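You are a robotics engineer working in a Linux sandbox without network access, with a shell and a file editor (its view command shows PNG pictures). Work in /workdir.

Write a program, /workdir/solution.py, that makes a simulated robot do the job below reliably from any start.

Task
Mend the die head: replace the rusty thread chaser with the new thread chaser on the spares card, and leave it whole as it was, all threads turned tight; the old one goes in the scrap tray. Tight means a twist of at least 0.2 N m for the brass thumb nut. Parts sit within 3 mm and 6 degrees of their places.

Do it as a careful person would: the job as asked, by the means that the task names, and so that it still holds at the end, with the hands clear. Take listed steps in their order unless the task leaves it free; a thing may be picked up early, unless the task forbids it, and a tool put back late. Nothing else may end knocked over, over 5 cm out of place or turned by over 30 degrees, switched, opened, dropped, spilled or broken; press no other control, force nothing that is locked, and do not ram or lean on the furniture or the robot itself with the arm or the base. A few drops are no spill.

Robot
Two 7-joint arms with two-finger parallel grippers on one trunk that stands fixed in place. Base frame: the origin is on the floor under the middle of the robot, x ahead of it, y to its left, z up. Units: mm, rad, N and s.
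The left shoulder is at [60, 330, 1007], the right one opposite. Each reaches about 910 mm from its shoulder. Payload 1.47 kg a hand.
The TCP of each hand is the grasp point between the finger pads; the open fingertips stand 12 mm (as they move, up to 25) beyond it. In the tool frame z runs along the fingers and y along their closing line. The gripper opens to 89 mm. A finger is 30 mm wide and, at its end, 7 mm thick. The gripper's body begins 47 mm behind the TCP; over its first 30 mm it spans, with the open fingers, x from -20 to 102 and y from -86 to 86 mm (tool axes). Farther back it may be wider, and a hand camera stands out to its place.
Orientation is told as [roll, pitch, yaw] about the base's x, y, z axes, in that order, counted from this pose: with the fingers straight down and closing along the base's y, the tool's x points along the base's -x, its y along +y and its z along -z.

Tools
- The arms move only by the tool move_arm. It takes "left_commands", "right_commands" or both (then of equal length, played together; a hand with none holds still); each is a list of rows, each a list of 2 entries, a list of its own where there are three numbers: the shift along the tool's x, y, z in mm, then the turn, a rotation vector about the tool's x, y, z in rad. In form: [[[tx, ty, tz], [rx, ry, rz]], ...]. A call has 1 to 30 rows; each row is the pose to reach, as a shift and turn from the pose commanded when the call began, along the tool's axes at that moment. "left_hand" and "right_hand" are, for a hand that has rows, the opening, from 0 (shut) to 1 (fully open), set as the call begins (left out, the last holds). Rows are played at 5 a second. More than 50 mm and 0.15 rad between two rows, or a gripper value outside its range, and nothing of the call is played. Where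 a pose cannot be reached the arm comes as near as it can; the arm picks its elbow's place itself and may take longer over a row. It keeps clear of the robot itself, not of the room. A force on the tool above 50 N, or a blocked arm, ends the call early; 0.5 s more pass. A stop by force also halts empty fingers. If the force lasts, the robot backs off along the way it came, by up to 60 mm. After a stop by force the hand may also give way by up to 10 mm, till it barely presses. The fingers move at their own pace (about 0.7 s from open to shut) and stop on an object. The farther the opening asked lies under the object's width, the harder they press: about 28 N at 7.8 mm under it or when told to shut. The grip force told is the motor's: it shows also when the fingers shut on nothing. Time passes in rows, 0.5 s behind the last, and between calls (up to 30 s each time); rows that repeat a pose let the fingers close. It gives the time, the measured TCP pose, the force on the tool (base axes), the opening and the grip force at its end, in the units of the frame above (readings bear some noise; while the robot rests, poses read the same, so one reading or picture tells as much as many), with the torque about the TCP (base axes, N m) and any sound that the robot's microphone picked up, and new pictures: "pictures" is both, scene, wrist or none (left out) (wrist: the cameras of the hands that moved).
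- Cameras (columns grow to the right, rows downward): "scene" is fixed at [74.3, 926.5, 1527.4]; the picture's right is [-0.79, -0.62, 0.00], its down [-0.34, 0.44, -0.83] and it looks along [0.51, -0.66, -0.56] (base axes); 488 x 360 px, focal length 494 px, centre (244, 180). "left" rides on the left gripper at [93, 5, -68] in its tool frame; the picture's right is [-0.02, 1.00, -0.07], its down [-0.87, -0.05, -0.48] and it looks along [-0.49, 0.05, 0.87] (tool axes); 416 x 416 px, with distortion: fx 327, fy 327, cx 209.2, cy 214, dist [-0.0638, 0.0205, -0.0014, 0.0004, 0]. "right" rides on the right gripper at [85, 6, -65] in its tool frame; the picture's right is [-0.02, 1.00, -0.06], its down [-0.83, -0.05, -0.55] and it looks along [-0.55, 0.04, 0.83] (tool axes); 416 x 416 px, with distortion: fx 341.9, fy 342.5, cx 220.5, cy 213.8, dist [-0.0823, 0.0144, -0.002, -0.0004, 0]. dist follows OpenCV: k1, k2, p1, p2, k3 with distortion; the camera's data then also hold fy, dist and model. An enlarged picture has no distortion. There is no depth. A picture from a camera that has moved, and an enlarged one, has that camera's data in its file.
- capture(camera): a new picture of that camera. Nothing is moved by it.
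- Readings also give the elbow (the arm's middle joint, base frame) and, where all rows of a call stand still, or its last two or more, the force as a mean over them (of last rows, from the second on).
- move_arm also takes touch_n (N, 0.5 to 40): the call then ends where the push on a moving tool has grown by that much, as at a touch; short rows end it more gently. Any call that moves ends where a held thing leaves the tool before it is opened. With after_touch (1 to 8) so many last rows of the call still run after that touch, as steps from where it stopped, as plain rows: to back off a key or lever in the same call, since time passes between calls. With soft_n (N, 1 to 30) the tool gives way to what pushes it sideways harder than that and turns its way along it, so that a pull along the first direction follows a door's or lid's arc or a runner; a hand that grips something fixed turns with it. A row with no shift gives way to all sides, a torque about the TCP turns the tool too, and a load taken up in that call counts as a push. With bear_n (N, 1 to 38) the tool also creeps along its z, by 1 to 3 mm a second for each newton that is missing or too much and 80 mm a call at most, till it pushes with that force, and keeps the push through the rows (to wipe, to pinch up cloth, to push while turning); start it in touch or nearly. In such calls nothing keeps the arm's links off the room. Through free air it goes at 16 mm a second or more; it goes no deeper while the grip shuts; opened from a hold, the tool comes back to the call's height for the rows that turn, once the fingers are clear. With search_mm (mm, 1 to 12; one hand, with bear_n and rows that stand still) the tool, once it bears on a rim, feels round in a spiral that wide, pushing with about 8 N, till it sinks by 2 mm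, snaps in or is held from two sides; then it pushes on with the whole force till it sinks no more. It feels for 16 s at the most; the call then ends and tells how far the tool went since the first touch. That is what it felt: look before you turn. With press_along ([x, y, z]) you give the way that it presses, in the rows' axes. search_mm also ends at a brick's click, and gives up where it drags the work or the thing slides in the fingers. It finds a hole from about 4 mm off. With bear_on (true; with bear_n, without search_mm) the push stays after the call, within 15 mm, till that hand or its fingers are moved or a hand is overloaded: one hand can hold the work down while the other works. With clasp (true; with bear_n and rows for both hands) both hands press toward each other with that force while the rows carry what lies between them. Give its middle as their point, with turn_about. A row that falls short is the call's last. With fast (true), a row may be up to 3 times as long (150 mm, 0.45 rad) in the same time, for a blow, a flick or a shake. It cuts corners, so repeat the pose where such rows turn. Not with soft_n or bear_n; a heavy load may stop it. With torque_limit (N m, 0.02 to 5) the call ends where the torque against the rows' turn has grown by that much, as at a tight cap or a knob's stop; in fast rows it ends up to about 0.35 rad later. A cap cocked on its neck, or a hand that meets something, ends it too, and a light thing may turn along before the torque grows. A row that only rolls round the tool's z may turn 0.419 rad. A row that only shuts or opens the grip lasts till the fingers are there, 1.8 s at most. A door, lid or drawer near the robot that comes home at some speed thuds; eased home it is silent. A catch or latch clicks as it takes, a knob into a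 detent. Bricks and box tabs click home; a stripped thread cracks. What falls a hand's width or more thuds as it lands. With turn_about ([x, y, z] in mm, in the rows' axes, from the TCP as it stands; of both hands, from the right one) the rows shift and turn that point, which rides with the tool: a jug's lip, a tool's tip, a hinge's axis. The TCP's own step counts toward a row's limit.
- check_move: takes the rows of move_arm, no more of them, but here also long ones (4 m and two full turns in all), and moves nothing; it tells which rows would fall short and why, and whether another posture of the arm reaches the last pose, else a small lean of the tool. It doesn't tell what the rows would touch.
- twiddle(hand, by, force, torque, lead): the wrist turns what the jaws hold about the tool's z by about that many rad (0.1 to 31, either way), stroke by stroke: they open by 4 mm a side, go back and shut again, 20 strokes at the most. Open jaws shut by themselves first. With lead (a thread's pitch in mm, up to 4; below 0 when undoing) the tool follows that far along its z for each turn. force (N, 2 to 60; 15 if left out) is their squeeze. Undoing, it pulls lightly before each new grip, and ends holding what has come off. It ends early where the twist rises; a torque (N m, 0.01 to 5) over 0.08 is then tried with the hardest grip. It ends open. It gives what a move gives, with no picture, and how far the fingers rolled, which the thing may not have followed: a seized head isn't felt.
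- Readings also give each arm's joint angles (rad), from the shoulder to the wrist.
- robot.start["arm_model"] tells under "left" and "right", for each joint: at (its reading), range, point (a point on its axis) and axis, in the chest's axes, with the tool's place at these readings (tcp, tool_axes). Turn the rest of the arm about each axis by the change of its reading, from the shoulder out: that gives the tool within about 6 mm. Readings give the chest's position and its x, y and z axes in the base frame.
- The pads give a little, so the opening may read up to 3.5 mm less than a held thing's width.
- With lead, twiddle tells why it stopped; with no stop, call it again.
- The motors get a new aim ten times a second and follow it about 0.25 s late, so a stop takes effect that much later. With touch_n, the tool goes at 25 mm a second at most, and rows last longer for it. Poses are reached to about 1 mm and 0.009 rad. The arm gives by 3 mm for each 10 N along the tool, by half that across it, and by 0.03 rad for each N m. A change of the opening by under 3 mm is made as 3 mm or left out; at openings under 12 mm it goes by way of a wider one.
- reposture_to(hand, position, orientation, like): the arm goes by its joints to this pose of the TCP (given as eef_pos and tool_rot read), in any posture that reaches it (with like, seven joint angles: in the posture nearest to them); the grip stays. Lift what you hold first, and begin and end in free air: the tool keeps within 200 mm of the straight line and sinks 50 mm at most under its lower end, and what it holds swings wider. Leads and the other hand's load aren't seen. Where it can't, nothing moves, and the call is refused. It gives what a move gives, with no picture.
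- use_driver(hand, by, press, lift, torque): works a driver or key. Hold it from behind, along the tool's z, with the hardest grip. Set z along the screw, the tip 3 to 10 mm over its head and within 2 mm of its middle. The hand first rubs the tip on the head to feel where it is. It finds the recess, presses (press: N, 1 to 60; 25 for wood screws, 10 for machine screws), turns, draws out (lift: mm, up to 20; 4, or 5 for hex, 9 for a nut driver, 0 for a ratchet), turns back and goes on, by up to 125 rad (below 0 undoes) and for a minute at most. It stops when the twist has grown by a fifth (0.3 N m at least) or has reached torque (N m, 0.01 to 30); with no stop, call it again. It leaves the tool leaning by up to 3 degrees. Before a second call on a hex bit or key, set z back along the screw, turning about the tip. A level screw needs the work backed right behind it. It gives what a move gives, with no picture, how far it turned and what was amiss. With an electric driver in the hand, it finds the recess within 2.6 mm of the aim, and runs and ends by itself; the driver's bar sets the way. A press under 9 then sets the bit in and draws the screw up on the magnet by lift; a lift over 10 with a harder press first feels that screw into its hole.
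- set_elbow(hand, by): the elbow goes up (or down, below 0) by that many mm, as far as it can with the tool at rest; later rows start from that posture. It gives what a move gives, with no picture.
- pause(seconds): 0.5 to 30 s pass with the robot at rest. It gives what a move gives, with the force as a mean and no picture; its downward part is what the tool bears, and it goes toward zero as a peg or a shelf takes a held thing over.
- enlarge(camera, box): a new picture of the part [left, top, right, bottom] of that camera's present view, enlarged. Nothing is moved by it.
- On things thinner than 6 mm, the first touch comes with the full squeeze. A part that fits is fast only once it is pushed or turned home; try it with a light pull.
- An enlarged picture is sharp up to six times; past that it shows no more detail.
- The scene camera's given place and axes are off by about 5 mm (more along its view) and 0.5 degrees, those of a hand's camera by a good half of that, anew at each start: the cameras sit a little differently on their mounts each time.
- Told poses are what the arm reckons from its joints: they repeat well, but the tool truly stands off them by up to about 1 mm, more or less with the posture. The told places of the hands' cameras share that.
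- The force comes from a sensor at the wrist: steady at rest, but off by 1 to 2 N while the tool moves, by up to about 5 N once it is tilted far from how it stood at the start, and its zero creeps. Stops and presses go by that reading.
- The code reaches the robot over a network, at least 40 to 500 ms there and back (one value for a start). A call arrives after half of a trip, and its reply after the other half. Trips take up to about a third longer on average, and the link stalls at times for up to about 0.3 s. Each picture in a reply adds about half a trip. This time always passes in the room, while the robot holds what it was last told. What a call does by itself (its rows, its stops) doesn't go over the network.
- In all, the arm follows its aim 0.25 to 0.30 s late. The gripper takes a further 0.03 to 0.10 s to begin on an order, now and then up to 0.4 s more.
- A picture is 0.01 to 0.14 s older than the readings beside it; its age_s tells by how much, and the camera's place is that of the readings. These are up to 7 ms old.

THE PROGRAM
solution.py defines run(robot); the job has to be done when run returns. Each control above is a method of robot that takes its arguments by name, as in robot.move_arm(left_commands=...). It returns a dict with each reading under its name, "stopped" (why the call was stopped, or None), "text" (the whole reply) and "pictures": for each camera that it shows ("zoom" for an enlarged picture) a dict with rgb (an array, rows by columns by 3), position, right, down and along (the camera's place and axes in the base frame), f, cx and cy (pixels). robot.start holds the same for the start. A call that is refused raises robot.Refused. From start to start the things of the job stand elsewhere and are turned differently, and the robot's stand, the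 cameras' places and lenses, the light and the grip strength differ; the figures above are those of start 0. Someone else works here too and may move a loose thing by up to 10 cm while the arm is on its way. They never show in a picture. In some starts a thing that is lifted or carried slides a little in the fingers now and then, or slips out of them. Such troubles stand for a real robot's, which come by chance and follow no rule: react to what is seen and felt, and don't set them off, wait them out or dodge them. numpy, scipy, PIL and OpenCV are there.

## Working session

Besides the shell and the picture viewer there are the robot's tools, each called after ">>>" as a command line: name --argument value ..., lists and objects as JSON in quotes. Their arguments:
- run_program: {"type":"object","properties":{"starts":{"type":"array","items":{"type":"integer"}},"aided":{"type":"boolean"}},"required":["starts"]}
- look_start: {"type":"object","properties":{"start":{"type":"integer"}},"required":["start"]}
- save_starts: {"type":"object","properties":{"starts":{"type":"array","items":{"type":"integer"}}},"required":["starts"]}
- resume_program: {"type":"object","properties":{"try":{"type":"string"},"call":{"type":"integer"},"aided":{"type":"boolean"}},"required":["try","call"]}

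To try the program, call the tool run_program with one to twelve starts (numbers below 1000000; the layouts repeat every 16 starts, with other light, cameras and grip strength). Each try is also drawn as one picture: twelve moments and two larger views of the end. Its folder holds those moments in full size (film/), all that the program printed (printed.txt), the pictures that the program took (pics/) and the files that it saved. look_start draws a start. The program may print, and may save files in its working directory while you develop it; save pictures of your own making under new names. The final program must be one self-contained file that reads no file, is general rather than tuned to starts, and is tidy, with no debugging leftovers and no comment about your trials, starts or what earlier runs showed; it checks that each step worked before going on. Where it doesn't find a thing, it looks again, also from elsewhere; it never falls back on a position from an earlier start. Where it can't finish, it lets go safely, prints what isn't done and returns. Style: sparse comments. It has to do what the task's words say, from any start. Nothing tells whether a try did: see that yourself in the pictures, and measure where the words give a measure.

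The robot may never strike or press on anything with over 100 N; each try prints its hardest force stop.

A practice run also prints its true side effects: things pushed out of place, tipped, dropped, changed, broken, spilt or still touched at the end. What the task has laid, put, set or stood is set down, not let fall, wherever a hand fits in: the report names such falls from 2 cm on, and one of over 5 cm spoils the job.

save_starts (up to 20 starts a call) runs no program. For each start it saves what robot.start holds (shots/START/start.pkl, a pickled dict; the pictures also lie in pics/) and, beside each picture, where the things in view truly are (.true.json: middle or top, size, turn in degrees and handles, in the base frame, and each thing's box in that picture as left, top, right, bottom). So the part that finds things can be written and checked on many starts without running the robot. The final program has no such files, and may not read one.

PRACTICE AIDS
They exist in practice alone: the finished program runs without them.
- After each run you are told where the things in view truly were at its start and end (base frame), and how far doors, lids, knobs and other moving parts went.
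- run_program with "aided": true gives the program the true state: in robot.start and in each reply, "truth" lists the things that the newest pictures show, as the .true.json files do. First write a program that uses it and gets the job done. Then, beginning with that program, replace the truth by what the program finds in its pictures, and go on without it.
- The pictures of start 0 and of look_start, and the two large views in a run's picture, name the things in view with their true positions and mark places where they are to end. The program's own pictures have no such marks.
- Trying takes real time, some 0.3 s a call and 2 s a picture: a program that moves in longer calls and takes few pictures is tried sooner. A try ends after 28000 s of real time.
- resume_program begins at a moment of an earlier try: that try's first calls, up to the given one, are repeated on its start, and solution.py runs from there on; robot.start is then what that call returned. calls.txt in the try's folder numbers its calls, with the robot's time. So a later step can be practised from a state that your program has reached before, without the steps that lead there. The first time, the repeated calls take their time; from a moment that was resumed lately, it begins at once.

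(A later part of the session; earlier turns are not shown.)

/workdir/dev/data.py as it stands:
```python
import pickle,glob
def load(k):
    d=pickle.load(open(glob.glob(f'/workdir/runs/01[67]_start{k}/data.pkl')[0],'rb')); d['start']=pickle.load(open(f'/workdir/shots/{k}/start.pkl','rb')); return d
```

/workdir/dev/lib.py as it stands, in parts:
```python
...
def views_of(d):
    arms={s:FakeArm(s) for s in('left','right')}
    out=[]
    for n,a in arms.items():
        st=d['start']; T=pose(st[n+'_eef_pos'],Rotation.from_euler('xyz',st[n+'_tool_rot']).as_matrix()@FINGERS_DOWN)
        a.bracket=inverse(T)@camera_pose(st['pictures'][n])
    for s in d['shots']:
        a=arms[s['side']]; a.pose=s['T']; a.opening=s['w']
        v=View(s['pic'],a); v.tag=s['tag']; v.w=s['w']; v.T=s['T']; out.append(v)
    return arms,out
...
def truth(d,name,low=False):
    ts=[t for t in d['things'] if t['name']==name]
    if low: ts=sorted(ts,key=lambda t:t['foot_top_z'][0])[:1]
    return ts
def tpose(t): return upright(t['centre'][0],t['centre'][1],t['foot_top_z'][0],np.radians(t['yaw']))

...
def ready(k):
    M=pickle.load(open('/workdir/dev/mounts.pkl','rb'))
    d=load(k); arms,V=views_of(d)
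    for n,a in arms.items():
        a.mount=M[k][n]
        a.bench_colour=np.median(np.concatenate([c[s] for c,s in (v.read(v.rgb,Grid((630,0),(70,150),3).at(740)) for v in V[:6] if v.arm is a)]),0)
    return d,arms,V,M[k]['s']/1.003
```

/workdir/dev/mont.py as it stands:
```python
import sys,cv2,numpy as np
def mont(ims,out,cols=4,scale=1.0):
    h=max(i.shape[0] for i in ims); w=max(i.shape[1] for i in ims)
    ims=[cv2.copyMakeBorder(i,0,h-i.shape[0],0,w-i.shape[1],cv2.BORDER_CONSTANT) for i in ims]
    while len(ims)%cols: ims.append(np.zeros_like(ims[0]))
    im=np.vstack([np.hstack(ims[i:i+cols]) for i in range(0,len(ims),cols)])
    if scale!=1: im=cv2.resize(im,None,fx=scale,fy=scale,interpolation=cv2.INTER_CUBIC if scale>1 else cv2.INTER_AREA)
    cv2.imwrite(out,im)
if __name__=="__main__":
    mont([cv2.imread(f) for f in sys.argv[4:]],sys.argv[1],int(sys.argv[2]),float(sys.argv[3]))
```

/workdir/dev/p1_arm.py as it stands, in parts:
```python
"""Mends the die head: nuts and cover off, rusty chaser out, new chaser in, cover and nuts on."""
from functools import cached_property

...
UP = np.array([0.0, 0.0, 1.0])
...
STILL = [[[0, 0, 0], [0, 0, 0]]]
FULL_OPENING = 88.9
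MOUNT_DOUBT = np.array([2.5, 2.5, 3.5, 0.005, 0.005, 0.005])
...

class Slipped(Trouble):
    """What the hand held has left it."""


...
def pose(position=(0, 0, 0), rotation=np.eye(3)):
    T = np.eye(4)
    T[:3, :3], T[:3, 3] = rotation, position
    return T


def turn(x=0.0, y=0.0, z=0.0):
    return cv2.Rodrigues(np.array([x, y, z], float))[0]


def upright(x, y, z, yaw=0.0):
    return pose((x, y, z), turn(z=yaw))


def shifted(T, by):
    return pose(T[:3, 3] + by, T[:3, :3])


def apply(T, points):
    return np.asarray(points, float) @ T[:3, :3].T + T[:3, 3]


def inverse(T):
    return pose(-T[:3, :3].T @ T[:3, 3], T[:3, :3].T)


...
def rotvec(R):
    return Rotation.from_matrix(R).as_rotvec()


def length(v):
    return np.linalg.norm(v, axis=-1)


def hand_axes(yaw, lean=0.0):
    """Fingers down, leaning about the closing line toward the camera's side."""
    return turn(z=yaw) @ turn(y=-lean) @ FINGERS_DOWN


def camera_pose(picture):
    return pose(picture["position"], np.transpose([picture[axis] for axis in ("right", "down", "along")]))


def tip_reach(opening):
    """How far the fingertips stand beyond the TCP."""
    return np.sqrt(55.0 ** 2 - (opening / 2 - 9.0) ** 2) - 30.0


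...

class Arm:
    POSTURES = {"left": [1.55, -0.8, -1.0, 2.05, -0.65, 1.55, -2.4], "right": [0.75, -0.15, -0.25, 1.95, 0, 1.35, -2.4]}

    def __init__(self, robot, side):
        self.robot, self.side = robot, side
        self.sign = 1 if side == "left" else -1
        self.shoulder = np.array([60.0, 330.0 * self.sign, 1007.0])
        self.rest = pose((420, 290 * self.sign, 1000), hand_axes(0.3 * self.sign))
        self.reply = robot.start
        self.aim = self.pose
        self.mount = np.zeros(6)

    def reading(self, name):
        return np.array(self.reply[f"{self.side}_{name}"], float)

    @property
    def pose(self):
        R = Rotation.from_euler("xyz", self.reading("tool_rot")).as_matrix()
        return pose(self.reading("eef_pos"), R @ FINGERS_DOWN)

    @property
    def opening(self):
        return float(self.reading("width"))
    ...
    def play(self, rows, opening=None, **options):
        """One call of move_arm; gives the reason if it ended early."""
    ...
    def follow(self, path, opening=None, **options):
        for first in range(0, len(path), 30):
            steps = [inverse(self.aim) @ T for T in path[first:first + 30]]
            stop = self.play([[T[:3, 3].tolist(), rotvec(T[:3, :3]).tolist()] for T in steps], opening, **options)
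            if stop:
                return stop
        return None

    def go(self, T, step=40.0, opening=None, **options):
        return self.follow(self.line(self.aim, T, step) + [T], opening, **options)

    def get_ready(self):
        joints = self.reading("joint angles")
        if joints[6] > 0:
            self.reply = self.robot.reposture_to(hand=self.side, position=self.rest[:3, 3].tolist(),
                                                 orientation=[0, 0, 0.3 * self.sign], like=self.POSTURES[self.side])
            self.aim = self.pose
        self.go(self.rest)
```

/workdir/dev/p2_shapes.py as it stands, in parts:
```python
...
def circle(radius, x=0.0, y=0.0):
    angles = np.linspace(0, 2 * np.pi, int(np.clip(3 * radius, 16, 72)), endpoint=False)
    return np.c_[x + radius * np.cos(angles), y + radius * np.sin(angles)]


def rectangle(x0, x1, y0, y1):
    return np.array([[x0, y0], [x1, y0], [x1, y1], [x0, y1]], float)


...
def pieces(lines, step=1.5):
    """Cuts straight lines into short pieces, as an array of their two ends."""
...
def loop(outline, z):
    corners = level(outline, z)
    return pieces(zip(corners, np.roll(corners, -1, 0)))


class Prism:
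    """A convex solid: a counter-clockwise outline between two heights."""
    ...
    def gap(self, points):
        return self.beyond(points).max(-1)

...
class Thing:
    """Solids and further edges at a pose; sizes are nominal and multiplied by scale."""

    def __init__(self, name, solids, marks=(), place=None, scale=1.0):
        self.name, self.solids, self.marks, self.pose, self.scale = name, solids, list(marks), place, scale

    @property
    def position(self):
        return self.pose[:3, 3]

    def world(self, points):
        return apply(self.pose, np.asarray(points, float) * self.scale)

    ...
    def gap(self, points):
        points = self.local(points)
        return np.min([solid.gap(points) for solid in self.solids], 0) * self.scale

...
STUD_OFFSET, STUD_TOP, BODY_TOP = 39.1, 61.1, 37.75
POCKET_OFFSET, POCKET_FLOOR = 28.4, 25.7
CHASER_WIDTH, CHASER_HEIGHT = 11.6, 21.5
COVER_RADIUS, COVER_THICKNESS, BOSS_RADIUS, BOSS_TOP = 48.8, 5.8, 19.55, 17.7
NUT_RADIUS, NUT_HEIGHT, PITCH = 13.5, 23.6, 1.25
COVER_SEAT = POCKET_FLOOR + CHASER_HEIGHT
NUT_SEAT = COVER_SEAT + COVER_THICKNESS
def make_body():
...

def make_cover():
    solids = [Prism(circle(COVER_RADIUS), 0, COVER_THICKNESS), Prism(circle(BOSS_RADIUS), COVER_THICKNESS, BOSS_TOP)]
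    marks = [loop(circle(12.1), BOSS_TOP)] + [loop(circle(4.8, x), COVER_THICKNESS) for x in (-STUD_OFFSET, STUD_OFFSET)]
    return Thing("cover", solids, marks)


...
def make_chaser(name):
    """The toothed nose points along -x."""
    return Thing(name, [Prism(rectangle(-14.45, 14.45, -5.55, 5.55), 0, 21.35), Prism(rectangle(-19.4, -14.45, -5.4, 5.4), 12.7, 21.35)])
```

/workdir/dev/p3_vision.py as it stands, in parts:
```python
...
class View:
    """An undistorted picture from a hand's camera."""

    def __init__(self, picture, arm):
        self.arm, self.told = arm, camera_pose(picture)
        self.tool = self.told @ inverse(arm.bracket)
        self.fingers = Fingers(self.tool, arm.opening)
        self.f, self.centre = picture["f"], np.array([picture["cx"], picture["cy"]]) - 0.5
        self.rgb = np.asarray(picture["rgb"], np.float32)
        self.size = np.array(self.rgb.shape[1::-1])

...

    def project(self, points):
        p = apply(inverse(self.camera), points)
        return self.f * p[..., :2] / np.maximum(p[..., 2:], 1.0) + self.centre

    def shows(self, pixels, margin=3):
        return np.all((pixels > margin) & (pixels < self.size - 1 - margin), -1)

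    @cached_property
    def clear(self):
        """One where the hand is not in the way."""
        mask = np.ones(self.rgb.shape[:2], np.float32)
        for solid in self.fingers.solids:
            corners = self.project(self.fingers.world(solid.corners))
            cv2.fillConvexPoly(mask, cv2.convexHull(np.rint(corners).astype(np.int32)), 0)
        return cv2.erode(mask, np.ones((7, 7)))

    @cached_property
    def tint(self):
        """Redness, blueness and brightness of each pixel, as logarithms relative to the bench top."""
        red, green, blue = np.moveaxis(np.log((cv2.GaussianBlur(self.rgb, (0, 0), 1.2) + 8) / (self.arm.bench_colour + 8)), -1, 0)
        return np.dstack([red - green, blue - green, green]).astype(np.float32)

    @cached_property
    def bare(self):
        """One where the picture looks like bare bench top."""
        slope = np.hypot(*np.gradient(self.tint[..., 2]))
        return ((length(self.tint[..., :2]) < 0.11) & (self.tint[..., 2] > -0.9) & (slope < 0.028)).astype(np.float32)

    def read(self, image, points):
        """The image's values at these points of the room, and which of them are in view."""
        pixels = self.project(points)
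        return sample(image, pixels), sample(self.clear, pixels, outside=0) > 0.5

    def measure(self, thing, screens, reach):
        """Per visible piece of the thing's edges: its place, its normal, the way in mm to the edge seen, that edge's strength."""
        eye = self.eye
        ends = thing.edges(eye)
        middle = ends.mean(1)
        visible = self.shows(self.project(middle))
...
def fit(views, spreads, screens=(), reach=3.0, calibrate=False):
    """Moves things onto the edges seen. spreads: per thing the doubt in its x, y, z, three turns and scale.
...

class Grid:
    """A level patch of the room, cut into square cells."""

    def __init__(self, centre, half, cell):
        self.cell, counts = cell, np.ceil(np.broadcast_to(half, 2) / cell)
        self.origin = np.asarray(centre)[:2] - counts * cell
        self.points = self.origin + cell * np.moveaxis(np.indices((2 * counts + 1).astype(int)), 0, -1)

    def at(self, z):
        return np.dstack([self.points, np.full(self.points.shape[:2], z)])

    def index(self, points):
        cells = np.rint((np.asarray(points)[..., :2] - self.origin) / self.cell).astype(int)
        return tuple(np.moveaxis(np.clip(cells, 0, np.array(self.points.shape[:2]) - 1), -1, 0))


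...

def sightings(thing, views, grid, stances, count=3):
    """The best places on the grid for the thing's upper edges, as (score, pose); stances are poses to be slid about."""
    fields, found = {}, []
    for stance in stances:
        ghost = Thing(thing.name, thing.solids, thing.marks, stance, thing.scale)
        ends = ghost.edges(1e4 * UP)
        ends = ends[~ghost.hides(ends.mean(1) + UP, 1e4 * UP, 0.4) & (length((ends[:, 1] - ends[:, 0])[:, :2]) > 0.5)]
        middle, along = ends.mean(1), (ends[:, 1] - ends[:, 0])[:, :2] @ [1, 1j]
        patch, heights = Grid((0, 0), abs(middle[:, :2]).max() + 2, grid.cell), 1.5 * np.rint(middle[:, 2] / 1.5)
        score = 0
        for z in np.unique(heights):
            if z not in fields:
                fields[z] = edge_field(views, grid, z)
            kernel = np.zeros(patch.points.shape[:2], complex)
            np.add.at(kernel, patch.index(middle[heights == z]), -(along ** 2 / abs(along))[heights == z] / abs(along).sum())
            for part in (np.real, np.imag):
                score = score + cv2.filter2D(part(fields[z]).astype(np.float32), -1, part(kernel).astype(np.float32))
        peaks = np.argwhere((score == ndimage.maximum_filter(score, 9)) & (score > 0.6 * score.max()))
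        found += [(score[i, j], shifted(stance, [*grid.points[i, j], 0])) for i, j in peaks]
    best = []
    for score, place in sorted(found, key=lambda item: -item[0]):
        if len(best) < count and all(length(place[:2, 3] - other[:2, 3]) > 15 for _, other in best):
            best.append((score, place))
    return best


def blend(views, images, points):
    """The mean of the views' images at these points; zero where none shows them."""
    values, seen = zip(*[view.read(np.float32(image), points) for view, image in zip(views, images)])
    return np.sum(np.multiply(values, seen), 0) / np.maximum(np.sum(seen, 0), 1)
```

View /workdir/pics/m.png

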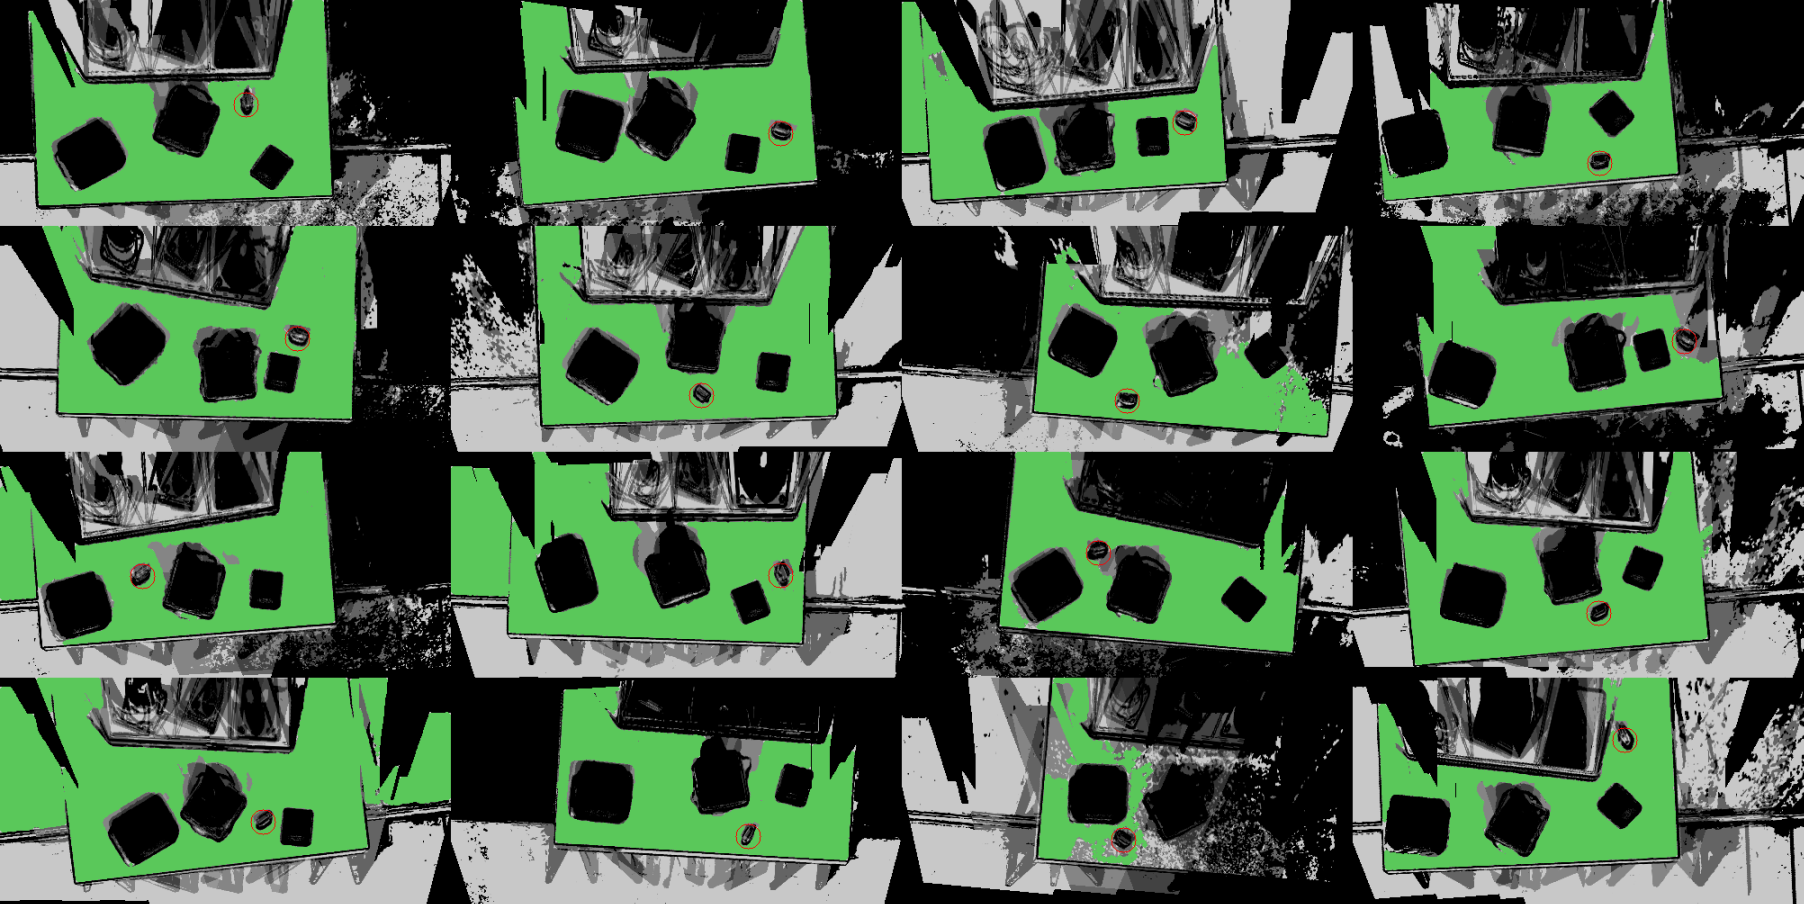

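```bash
cd /workdir && python3 - <<'E'
s=open('dev/p3_vision.py').read()
a=s.index("    @cached_property\n    def tint"); b=s.index("    def read(self")
s=s[:a]+'''    @cached_property
    def tint(self):
        """Per pixel: redness, blueness and brightness as logarithms relative to the bench top, and the brightness's slope."""
        red, green, blue = np.moveaxis(np.log(cv2.GaussianBlur(self.rgb, (0, 0), 1.2) + 8), -1, 0)
        tint = np.dstack([red - green, blue - green, green, np.hypot(*np.gradient(green))])
        values, seen = self.read(tint, self.bench)
        values = values[seen & (values[..., 3] < 0.02)]
        if len(values) < 30:
            values = tint[::16, ::16].reshape(-1, 4)
        alike = length(values[:, None, :2] - values[::5, :2]) < 0.04
        tint[..., :3] -= np.median(values[alike[:, alike.sum(0).argmax()], :3], 0)
        return tint

    @cached_property
    def bare(self):
        """Where the picture looks like bare bench top."""
        return (length(self.tint[..., :2]) < 0.1) & (self.tint[..., 2] > -0.9) & (self.tint[..., 3] < 0.025)

    def looks(self, colour):
        red, blue = self.tint[..., 0], self.tint[..., 1]
        return {"blue": blue - red > 0.26, "brass": (blue < -0.14) & (red < 0.27), "red": (red > 0.45) & (red + blue > -0.1),
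                "rust": (red > 0.27) & (blue < -0.45), "steel": (abs(red + 0.07) < 0.15) & (abs(blue - 0.1) < 0.17)}[colour]

'''+s[b:]
s=s.replace('''    def __init__(self, picture, arm):
        self.arm, self.told = arm, camera_pose(picture)''','''    def __init__(self, picture, arm, bench):
        self.arm, self.bench, self.told = arm, bench, camera_pose(picture)''')
s=s.replace('''class Grid:''','''def support(thing, views, screens=()):
    """How well the pictures bear out the thing's edges, from 0 to 1."""
    marks = []
    for view in views:
        _, _, way, strength = view.measure(thing, [thing, *screens, view.fingers], 1.0)
        tolerance = max(0.5, length(thing.position - view.eye) / view.f)
        marks += list(np.clip(2.5 * strength - 0.5, 0, 1) * np.exp(-0.5 * (way / tolerance) ** 2))
    return sum(marks) / max(len(marks), 25)


class Grid:''')
open('dev/p3_vision.py','w').write(s)
s=open('dev/lib.py').read()
s=s.replace("v=View(s['pic'],a);","v=View(s['pic'],a,Grid((640,truth(d,'die head body')[0]['centre'][1]),(85,250),6).at(740));")
import re
s=re.sub(r"        a.bench_colour=.*\n","",s)
open('dev/lib.py','w').write(s)
E
cd dev; export OMP_NUM_THREADS=1; cat > t_find.py <<'E'
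from lib import *
import time
for k in range(16):
    d,arms,V,s=ready(k); b=tpose(truth(d,'die head body')[0]); S=V[:6]; z0=b[2,3]
    t0=time.time(); cv=make_cover(); vs=[V[1],V[5]]
    f=sightings(cv,vs,Grid((680,0),(170,300),2),[upright(0,0,z) for z in np.arange(760,815,3)],2)
    P=tpose(truth(d,'die head cover')[0]); t1=time.time()
    out=[k,'cover',np.round([x[0] for x in f],2),(f[0][1]-P)[:3,3]]
    c=make_chaser('n'); c.scale=s; P=tpose(truth(d,'thread chaser',True)[0])@pose((2.4,0,0))
    f=sightings(c,S,Grid((690,b[1,3]),(190,380),1.2),[upright(0,0,z0,y) for y in np.radians(np.arange(0,180,7.5))],4); t2=time.time()
    out+=['chaser']
    for sc,p in f:
        c.pose=p; fit(S,{c:np.array([3,3,1,0,0,.1,0])},reach=2); out+=[np.r_[sc,support(c,S),length(c.position-P[:3,3])].round(2)]
    out+=['flip']
    for vs in (V[-2:],V[-2:-1],V[-1:]):
        r=[]
        for Q in (P,P@upright(-4.95*s,0,0,np.pi)):
            c.pose=Q; fit(vs,{c:np.array([3,3,1,0,0,.1,0])},reach=2); r.append(support(c,vs))
        out+=[np.round([r[0],r[0]-r[1]],2)]
    print(*out,round(t1-t0,1),round(t2-t1,1))
E
python3 t_find.py
```

```text
0 cover [0.52 0.26] [-2. -1.  2.] chaser [ 0.43  0.49 97.13] [0.43 0.71 0.92] [  0.4    0.54 170.74] [  0.39   0.52 102.54] flip [0.79 0.19] [0.82 0.19] [0.82 0.22] 0.9 0.8
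1 cover [0.4  0.26] [ 3. -2. -3.] chaser [0.54 0.79 1.74] [  0.52   0.55 124.34] [  0.46   0.5  278.8 ] [  0.46   0.33 335.39] flip [0.8  0.21] [0.89 0.27] [0.82 0.23] 0.7 0.6
2 cover [0.61 0.32] [ 0.  0. -1.] chaser [  0.62   0.49 409.18] [0.55 0.78 0.92] [  0.53   0.46 103.1 ] [  0.42   0.54 201.38] flip [0.82 0.25] [0.86 0.27] [0.8  0.23] 0.7 0.6
3 cover [0.51 0.36] [ 2.  1. -3.] chaser [0.67 0.72 2.48] [  0.4    0.51 205.  ] [  0.39   0.52 224.8 ] [  0.38   0.52 237.63] flip [0.82 0.21] [0.83 0.17] [0.85 0.26] 0.7 0.6
4 cover [0.53 0.33] [ 2.  0. -3.] chaser [0.45 0.68 0.89] [  0.45   0.62 210.48] [  0.4    0.41 234.63] [  0.4    0.34 539.44] flip [0.82 0.19] [0.84 0.21] [0.8  0.14] 0.7 0.6
5 cover [0.5  0.41] [ 4. -2. -3.] chaser [0.6  0.69 1.71] [  0.5    0.56 150.05] [  0.42   0.34 133.54] [  0.4    0.34 118.06] flip [0.78 0.2 ] [0.75 0.18] [0.81 0.21] 0.8 0.6
6 cover [0.38 0.37] [ 7. -3. -8.] chaser [0.58 0.77 0.92] [  0.46   0.66 140.35] [  0.46   0.55 294.32] [  0.44   0.61 328.78] flip [0.82 0.19] [0.89 0.26] [0.76 0.16] 0.7 0.6
7 cover [0.49 0.38] [-1.  1.  0.] chaser [0.45 0.72 1.13] [  0.42   0.45 168.13] [  0.41   0.55 217.17] [  0.39   0.45 493.54] flip [0.83 0.22] [0.88 0.27] [0.78 0.16] 0.7 0.6
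8 cover [0.5  0.27] [ 2.  0. -2.] chaser [0.66 0.81 0.39] [  0.52   0.55 276.9 ] [  0.47   0.52 160.99] [  0.42   0.47 225.57] flip [0.8 0.2] [0.78 0.17] [0.88 0.24] 0.7 0.5
9 cover [0.38 0.36] [-4.  1.  3.] chaser [0.58 0.81 0.94] [  0.44   0.57 216.53] [  0.44   0.49 114.89] [  0.4    0.51 167.4 ] flip [0.81 0.16] [0.84 0.19] [0.78 0.13] 0.7 0.6
10 cover [0.53 0.35] [ 2. -2. -2.] chaser [  0.39   0.57 179.87] [  0.37   0.68 289.45] [  0.36   0.57 231.95] [  0.35   0.32 348.46] flip [0.92 0.27] [0.94 0.29] [0.91 0.26] 0.7 0.6
11 cover [0.38 0.28] [ 1.  0. -4.] chaser [0.56 0.63 1.03] [  0.42   0.6  305.03] [  0.42   0.47 218.98] [  0.41   0.55 331.56] flip [0.87 0.22] [0.84 0.24] [0.91 0.19] 0.7 0.6
12 cover [0.42 0.27] [ 2. -1. -3.] chaser [0.58 0.71 1.02] [ 0.49  0.57 87.35] [  0.42   0.49 222.93] [  0.42   0.52 236.79] flip [0.82 0.18] [0.82 0.18] [0.83 0.18] 0.8 0.6
13 cover [0.26 0.23] [-74. 271.  16.] chaser [0.64 0.81 1.23] [  0.57   0.69 344.49] [  0.55   0.7  319.58] [  0.46   0.53 118.41] flip [0.85 0.23] [0.84 0.23] [0.86 0.23] 0.8 0.6
14 cover [0.31 0.26] [ -6. 171. -15.] chaser [0.53 0.67 1.25] [ 0.51  0.58 74.61] [ 0.45  0.58 62.12] [  0.43   0.55 264.86] flip [0.85 0.24] [0.88 0.34] [0.87 0.21] 0.8 0.6
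15 cover [0.5  0.31] [-6. -2.  3.] chaser [0.47 0.79 4.76] [  0.42   0.54 260.6 ] [  0.41   0.47 122.23] [  0.37   0.56 508.86] flip [0.86 0.26] [0.87 0.27] [0.84 0.23] 0.7 0.6
```

```bash
cd /workdir && grep -h "stopped\|touch" runs/01[0-5]_start0/printed.txt runs/00[5-8]_start0/printed.txt | cut -c1-260 | awk '!s[substr($0,1,25)]++' | head -14; tail -5 runs/015_start0/calls.txt | cut -c1-300; python3 -c "
import pickle
r=pickle.load(open('runs/005_start0/held.pkl','rb')); print([k for k in r]); print(r['text'][:900])"
```

```text
cover 413.5 [676.1, 86.3, 820.8] 1.173 [-0.1, -0.4, -2.4] 0.02 39.2 stopped in row 27 (left hand): the force on the tool changed by as much as was asked; the commanded pose now lies on the row's lin []
nut on 430.7 [690.6, 122.0, 834.7] 1.796 [-0.2, -0.2, -0.2] 0.01 27.2 stopped in row 13 (left hand): the force on the tool changed by as much as was asked; the commanded pose now lies on the row's lin []
turn 6 474.5 [695.7, 124.4, 822.6] 0.354 [4.5, -1.5, -0.2] 0.03 26.8 stopped in row 6 (left hand): the torque grew by the amount asked; the commanded pose is now the measured one []
turn 12 571.2 [689.2, 122.3, 827.0] 0.075 [0.0, 0.5, -0.6] -0.03 27.2 stopped in row 18 (left hand): the torque grew by the amount []
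turn 4 29.8 [689.8, 123.1, 828.0] 0.259 [-0.7, 0.3, -0.2] -0.09 27.2 stopped in row 5 (left hand): the torque grew by the amount  []
lim 0.08 40.9 [690.5, 123.3, 828.8] 1.778 [0.0, -0.3, 0.1] -0.05 27.2 stopped in row 3 (left hand): the torque grew by the amount  []
      ['stopped in row 3 (left hand): the torque grew by the amount asked; the commanded']
lim 0.15 49.8 [690.4, 123.3, 828.7] 1.451 [1.0, -0.7, -0.1] -0.08 27.2 stopped in row 13 (left hand): the torque grew by the amount []
      ['stopped in row 13 (left hand): the torque grew by the amount asked; the commande']
lim 0.20 55.6 [690.5, 122.9, 829.1] 1.7 [0.1, 0.5, 0.3] -0.11 27.2 stopped in row 5 (left hand): the torque grew by the amount  []
      ['stopped in row 5 (left hand): the torque grew by the amount asked; the commanded']
lim 0.25 66.4 [690.6, 123.4, 828.9] 1.241 [0.7, 0.0, 0.2] -0.04 26.8 stopped in row 20 (left hand): the torque grew by the amount []
      ['stopped in row 20 (left hand): the torque grew by the amount asked; the commande']
lim 0.30 75.5 [690.6, 122.5, 828.9] 1.501 [-0.4, 0.8, 1.0] -0.18 26.8 stopped in row 12 (left hand): the torque grew by the amount []
75 142.3 s move_arm
76 149.0 s move_arm
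77 149.1 s capture
78 150.1 s move_arm
79 151.7 s move_arm
['stopped', 'text', 'taken', 'truth', 'pictures']
taken
```

```bash
cd /workdir && python3 - <<'E'
s=open('dev/p1_arm.py').read()
a=s.index("class Arm:"); b=s.index("    def reading(self")
s=s[:a]+'''class Arm:
    ELBOW_UP = np.array([0.75, -0.15, -0.25, 2.1, 0.0, 1.25, -2.4])

    def __init__(self, robot, side):
        self.robot, self.side = robot, side
        self.sign = 1 if side == "left" else -1
        self.shoulder = np.array([60.0, 330.0 * self.sign, 1007.0])
        self.rest = pose((410, 340 * self.sign, 1000), hand_axes(0.3 * self.sign))
        self.reply = robot.start
        self.aim = self.pose
        self.lens = robot.start["pictures"][side]
        self.bracket = inverse(self.pose) @ camera_pose(self.lens)
        self.mount = np.zeros(6)

'''+s[b:]
s=s[:s.index("    def get_ready")]+'''    def shift(self, by, step=40.0, **options):
        return self.go(shifted(self.aim, by), step, **options)

    def grip(self, opening):
        self.play(STILL, opening)

    def settle(self, T):
        """Goes to a pose close by and takes out what error remains."""
        stop = self.go(T, touch_n=6)
        for _ in range(3):
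            error = inverse(self.pose) @ T
            if stop or (length(error[:3, 3]) < 0.3 and length(rotvec(error[:3, :3])) < 0.006):
                break
            stop = self.go(self.aim @ error, touch_n=6)
        if not stop:
            self.aim = T
        return stop

    def touch_down(self, expected, beyond=4.0):
        """Sinks until the tool meets something, gently over the last part of the expected way."""
        fast = max(expected - 4, 0)
        depths = np.r_[np.linspace(0, fast, int(fast / 5) + 2)[1:], np.arange(fast + 1, expected + beyond + 1)]
        return self.follow([shifted(self.aim, -depth * UP) for depth in depths], touch_n=3.5)

    def raise_elbow(self):
        """Goes to the rest pose, in the posture that reaches farthest over the bench."""
        if abs(self.reading("joint angles") - self.ELBOW_UP).max() > 0.55:
            try:
                self.reply = self.robot.reposture_to(hand=self.side, position=self.rest[:3, 3].tolist(),
                                                     orientation=[0, 0, 0.3 * self.sign], like=self.ELBOW_UP.tolist())
            except self.robot.Refused:
                pass
            self.aim = self.pose
        self.go(self.rest)
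'''
s=s.replace('''class Slipped(Trouble):
    """What the hand held has left it."""
''','''class Lost(Trouble):
    """A thing is not where it was believed to be."""
''')
open('dev/p1_arm.py','w').write(s)

s=open('dev/p2_shapes.py').read()
s=s.replace('''    def __init__(self, name, solids, marks=(), place=None, scale=1.0):
        self.name, self.solids, self.marks, self.pose, self.scale = name, solids, list(marks), place, scale
''','''    def __init__(self, name, solids, marks=(), place=None):
        self.name, self.solids, self.marks, self.pose, self.scale = name, solids, list(marks), place, 1.0

    def at(self, place):
        twin = copy(self)
        twin.pose = place
        return twin
''')
a=s.index("def make_cover")
s=s[:a]+'''class Part(Thing):
    """A thing to be handled: it is gripped where it is `width` wide, with the fingertips `nip` above its foot."""

    def __init__(self, name, colour, solids, marks=(), *, width, nip, play, symmetry):
        super().__init__(name, solids, marks)
        self.colour, self.width, self.nip, self.play, self.symmetry = colour, width, nip, play, symmetry
        self.radius = max(length(solid.outline).max() for solid in solids)
        self.height = max(solid.high for solid in solids)

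    @property
    def middle(self):
        return self.world([0, 0, self.height / 2])

    @property
    def opening(self):
        return self.width * self.scale + self.play


def make_cover():
    solids = [Prism(circle(COVER_RADIUS), 0, COVER_THICKNESS), Prism(circle(BOSS_RADIUS), COVER_THICKNESS, BOSS_TOP)]
    marks = [loop(circle(12.1), BOSS_TOP)] + [loop(circle(4.8, x), COVER_THICKNESS) for x in (-STUD_OFFSET, STUD_OFFSET)]
    return Part("cover", "blue", solids, marks, width=2 * BOSS_RADIUS, nip=7.8, play=11, symmetry=2)


def make_nut():
    solids = [Prism(circle(7.8), 0, 13.7), Prism(circle(NUT_RADIUS), 13.7, NUT_HEIGHT)]
    return Part("thumb nut", "brass", solids, width=2 * NUT_RADIUS, nip=14.8, play=9, symmetry=np.inf)


def make_chaser(name, colour):
    """The toothed nose points along -x."""
    solids = [Prism(rectangle(-14.4, 14.4, -5.52, 5.52), 0, 21.4), Prism(rectangle(-19.35, -14.4, -5.4, 5.4), 12.7, 21.4)]
    return Part(name, colour, solids, width=CHASER_WIDTH, nip=13.3, play=5, symmetry=1)
'''
open('dev/p2_shapes.py','w').write(s)

s=open('dev/p3_vision.py').read()
s=s.replace("ghost = Thing(thing.name, thing.solids, thing.marks, stance, thing.scale)","ghost = thing.at(stance)")
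s=s.replace("def sightings(thing, views, grid, stances, count=3):","def sightings(thing, views, grid, stances, count=1, bonus=0.0):")
s=s.replace("        score = 0\n","        score = bonus\n")
s=s.replace('''            best.append((score, place))
    return best''','''            best.append(place)
    return best''').replace("for _, other in best","for other in best").replace("for score, place in sorted(found","for _, place in sorted(found").replace(", as (score, pose);",";")
s=s.replace("(score > 0.6 * score.max())","(score > score.max() - 0.3)")
s+='''

def disc_mean(values, grid, radius, hole=0.0):
    distance = length(Grid((0, 0), radius, grid.cell).points)
    kernel = np.float32((distance <= radius) & (distance >= hole))
    return cv2.filter2D(np.float32(values), -1, kernel / kernel.sum())


def colour_map(views, colour, grid, z):
    return blend(views, [view.looks(colour) for view in views], grid.at(z))
'''
open('dev/p3_vision.py','w').write(s)
E
sed -i 's/^from functools import cached_property/from copy import copy\nfrom functools import cached_property\nfrom itertools import islice, product/' dev/p1_arm.py
cat > dev/p4_scene.py <<'E'


# ---------------------------------------------------------------- the bench and what is on it

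def doubt(xy, z, yaw=0.0, tilt=0.0, scale=0.0):
    return np.array([xy, xy, z, tilt, tilt, yaw, scale])


def frame_points(low, high, step):
    """Points along the twelve edges of a box."""
    corners = np.array(list(product(*zip(low, high))), float)
    lines = [(a, b) for a, b in product(corners, corners) if np.sum(a != b) == 1 and np.sum(b - a) > 0]
    return np.unique(pieces(lines, step).reshape(-1, 3), axis=0)


FINGER_POINTS = np.r_[frame_points((-14, 0, -40), (14, 7, -1), 5), frame_points((-7, 7, -45), (7, 14, -10), 6)]
PALM_POINTS = np.r_[frame_points((-20, -80, -80), (20, 80, -45), 20), frame_points((0, -35, -100), (115, 35, -45), 20),
                    frame_points((-65, -50, -250), (50, 50, -100), 40)]


def hand_points(opening):
    finger = FINGER_POINTS + [0, opening / 2, tip_reach(opening)]
    return np.r_[finger, finger * [1, -1, 1], PALM_POINTS]


class Scene:
    """What is known of the bench and of the things on it."""

    def __init__(self):
        self.body, self.cover, self.nuts = make_body(), make_cover(), [make_nut(), make_nut()]
        self.chasers = [make_chaser("thread chaser", "steel") for _ in range(4)]
        self.spare = make_chaser("new thread chaser", "steel")
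        self.parts = [self.cover, *self.nuts, *self.chasers, self.spare]
        self.mounted = self.parts[:-1]
        self.tray = self.leaflet = self.grid = self.bare = None

    @property
    def ground(self):
        return USUAL_BENCH_HEIGHT if self.body.pose is None else self.body.position[2]

    def bench_points(self):
        y = 0 if self.body.pose is None else self.body.position[1]
        return Grid((640, y), (85, 250), 6).at(self.ground)

    def others(self, *left_out):
        things = [self.body, *self.parts, self.tray, self.leaflet]
        return [thing for thing in things if thing and thing.pose is not None and thing not in left_out]

    def on_body(self, angle, radius, height):
        return self.body.pose @ upright(0, 0, 0, angle) @ pose(self.body.scale * np.array([radius, 0, height]))

    def seat(self, part):
        if part is self.cover:
            return self.on_body(0, 0, COVER_SEAT)
        if part in self.nuts:
            return self.on_body(np.pi * self.nuts.index(part), STUD_OFFSET, NUT_SEAT)
        return self.on_body(np.pi / 4 + np.pi / 2 * self.chasers.index(part), POCKET_OFFSET, POCKET_FLOOR)

    def closed_head(self):
        """The whole die head as one thing."""
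        places = [(self.body, 0, 0), (self.cover, 0, COVER_SEAT)] + [(self.nuts[0], x, NUT_SEAT) for x in (-STUD_OFFSET, STUD_OFFSET)]
        solids = [Prism(solid.outline + [x, 0], solid.low + z, solid.high + z) for thing, x, z in places for solid in thing.solids]
        return Thing("die head", solids, [mark + [x, 0, z] for thing, x, z in places for mark in thing.marks], self.body.pose)

    def set_head(self, head):
        self.body.pose = head.pose
        for thing in [self.body, *self.parts]:
            thing.scale = head.scale
        for part in self.mounted:
            part.pose = self.seat(part)

    def move_head(self, place):
        for part in self.mounted:
            part.pose = place @ inverse(self.body.pose) @ part.pose
        self.body.pose = place

    def clearance(self, T, opening, *left_out):
        points = apply(T, hand_points(opening))
        gaps = [points[:, 2].min() - self.ground]
        for thing in self.others(*left_out):
            near = points if thing is self.leaflet else points[length(points - thing.position) < 100]
            gaps += [thing.gap(near).min()] if len(near) else []
        return min(gaps)

    def map_bench(self, views):
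        self.grid = Grid((700, self.body.position[1]), (250, 420), 2)
        bare = blend(views, [view.bare for view in views], self.grid.at(self.ground)) > 0.6
        patches, _ = ndimage.label(ndimage.binary_opening(bare, iterations=2))
        near = patches[(length(self.grid.points - self.body.position[:2]) < 140) & (self.grid.points[..., 0] < self.body.position[0] + 40)]
        self.bare = (patches > 0) & (np.bincount(near, minlength=patches.max() + 1)[patches] > 150)

    def find_leaflet(self):
        """The longest straight border of the bare bench behind the die head is the leaflet's foot."""
        along, best = np.arange(-400, 400, 2.0), (40, None)
        for angle, distance in product(np.radians(np.arange(-25, 25.1, 0.7)), np.arange(56, 300, 2.0)):
            foot = upright(*self.body.position, angle) @ pose((distance, 0, 0))
            before, behind = (self.bare[self.grid.index(foot[:3, 3] + x * foot[:3, 0] + np.outer(along, foot[:3, 1]))] for x in (-3, 4))
            if np.sum(before & ~behind) > best[0]:
                best = np.sum(before & ~behind), (foot, before, behind)
        if best[1]:
            foot, before, behind = best[1]
            runs, _ = ndimage.label(ndimage.binary_closing(~behind, iterations=4))
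            span = along[runs == np.bincount(runs[before & (runs > 0)]).argmax()]
            board = Prism(rectangle(-4, 200, span[0] - 4, span[-1] + 4), -20, 320)
            self.leaflet = Thing("leaflet", [board], place=foot @ pose(rotation=turn(y=0.35)))

    def find_tray(self, views):
        red = colour_map(views, "red", self.grid, self.ground + 18) > 0.4
        patches, count = ndimage.label(ndimage.binary_closing(red, iterations=3))
        if not count:
            return False
        cells = self.grid.points[patches == np.bincount(patches[patches > 0]).argmax()]
        centre, (x, y), angle = cv2.minAreaRect(np.float32(cells))
        if min(x, y) < 65:
            return False
        self.tray = Thing("scrap tray", [Prism(rectangle(-x / 2, x / 2, -y / 2, y / 2), 0, 26)],
                          place=upright(*centre, self.ground, np.radians(angle)))
        return True

    def room(self, *left_out):
        """For each cell of the map, how far the nearest thing or edge is."""
        room = ndimage.distance_transform_edt(np.pad(self.bare, 1))[1:-1, 1:-1] * self.grid.cell
        for part in self.parts:
            if part.pose is not None and part not in left_out:
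                kept = 38 if part is self.spare else part.radius + 5
                room = np.minimum(room, length(self.grid.points - part.position[:2]) - kept)
        return np.minimum(room, self.tray.gap(self.grid.at(self.ground + 10))) if self.tray else room

    def free_spots(self, part, near):
        """Places on the bare bench for the part, the best first."""
        room, points = self.room(part), self.grid.points
        if part is not self.cover and self.cover in self.mounted:
            for spot in islice(self.free_spots(self.cover, near), 1):
                room = np.minimum(room, length(points - spot) - COVER_RADIUS - 8)
        merit = np.minimum(room, part.radius + 20) - 0.06 * length(points - near[:2]) - 0.1 * np.maximum(points[..., 0] - 620, 0)
        merit[(room < part.radius * part.scale - 3) | (length(points - self.body.position[:2]) > 320)] = -np.inf
        for _ in range(8):
            if np.isfinite(merit.max()):
                spot = points[np.unravel_index(merit.argmax(), merit.shape)]
                merit[length(points - spot) < 35] = -np.inf
                yield spot
E
sed -i 's/^FULL_OPENING = 88.9/FULL_OPENING = 88.9\nUSUAL_BENCH_HEIGHT = 740.0  # only aims the first look/' dev/p1_arm.py
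cd dev; export OMP_NUM_THREADS=1; cat > t_map.py <<'E'
from lib import *
ims=[]
for k in range(16):
    d,arms,V,s=ready(k); S=V[:6]; sc=Scene(); h=sc.closed_head(); h.pose=tpose(truth(d,'die head body')[0]); h.scale=s; sc.set_head(h)
    sc.map_bench(S); sc.find_leaflet(); ok=sc.find_tray(S); g=sc.grid
    im=np.zeros(sc.bare.shape+(3,),np.uint8); im[sc.bare]=(90,200,90)
    im[(sc.leaflet.gap(g.at(sc.ground))<0)]+=np.uint8([100,0,0]); im[(sc.tray.gap(g.at(sc.ground+5))<0)]+=np.uint8([0,0,120])
    sc.spare.pose=tpose(truth(d,'thread chaser',True)[0])
    for p in sc.nuts+[sc.cover]:
        x=next(sc.free_spots(p,sc.body.position)); r=sc.room(p)[g.index(x)]; p.pose=upright(*x,sc.ground); sc.mounted.remove(p)
        i,j=g.index(x); cv2.circle(im,(int(j),int(i)),int(p.radius/2),(255,255,255),1)
    t=truth(d,'scrap tray')[0]
    print(k,sc.tray.position[:2]-t['centre'][:2],sc.tray.solids[0].outline[2]*2,t['size'],round(r))
    ims.append(im[::-1,::-1])
mont(ims,'/workdir/pics/m.png',4,0.9)
E
time python3 t_map.py
```

```text
0 [-0.16 -1.15] [104.92 122.02] [117.0, 95.0, 24.0] 60
1 [-2.28 -3.49] [131.59 112.09] [118.0, 100.0, 24.0] 69
2 [ 1.47 -0.01] [127.16 102.29] [117.0, 98.0, 24.0] 64
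3 [-1.88  0.53] [109.14 120.78] [117.0, 97.0, 24.0] 55
4 [-2. -2.] [114.55 123.04] [119.0, 98.0, 24.0] 60
5 [ 1.46 -0.31] [128.14 104.28] [118.0, 95.0, 25.0] 60
6 [-2.4  0.2] [123.43 107.33] [113.0, 93.0, 24.0] 66
7 [1. 2.] [119.53 100.56] [116.0, 93.0, 23.0] 70
8 [-0.28  1.08] [109.42 119.39] [115.0, 99.0, 24.0] 51
9 [-2.02  0.45] [135.84 103.36] [119.0, 97.0, 24.0] 60
10 [-0.81 -1.51] [107.7  117.02] [113.0, 95.0, 24.0] 67
11 [-1.27 -1.72] [125.39 101.09] [118.0, 93.0, 24.0] 66
12 [ 0.44 -0.74] [102.56 125.54] [120.0, 93.0, 24.0] 69
13 [-0.7  -1.26] [122.58 104.69] [117.0, 93.0, 24.0] 69
14 [-3.  1.] [114. 110.] [111.0, 96.0, 23.0] 64
15 [-0.8  -2.35] [126.1  103.72] [120.0, 97.0, 23.0] 67
real	0m19.235s
user	0m18.860s
sys	0m0.351s
```

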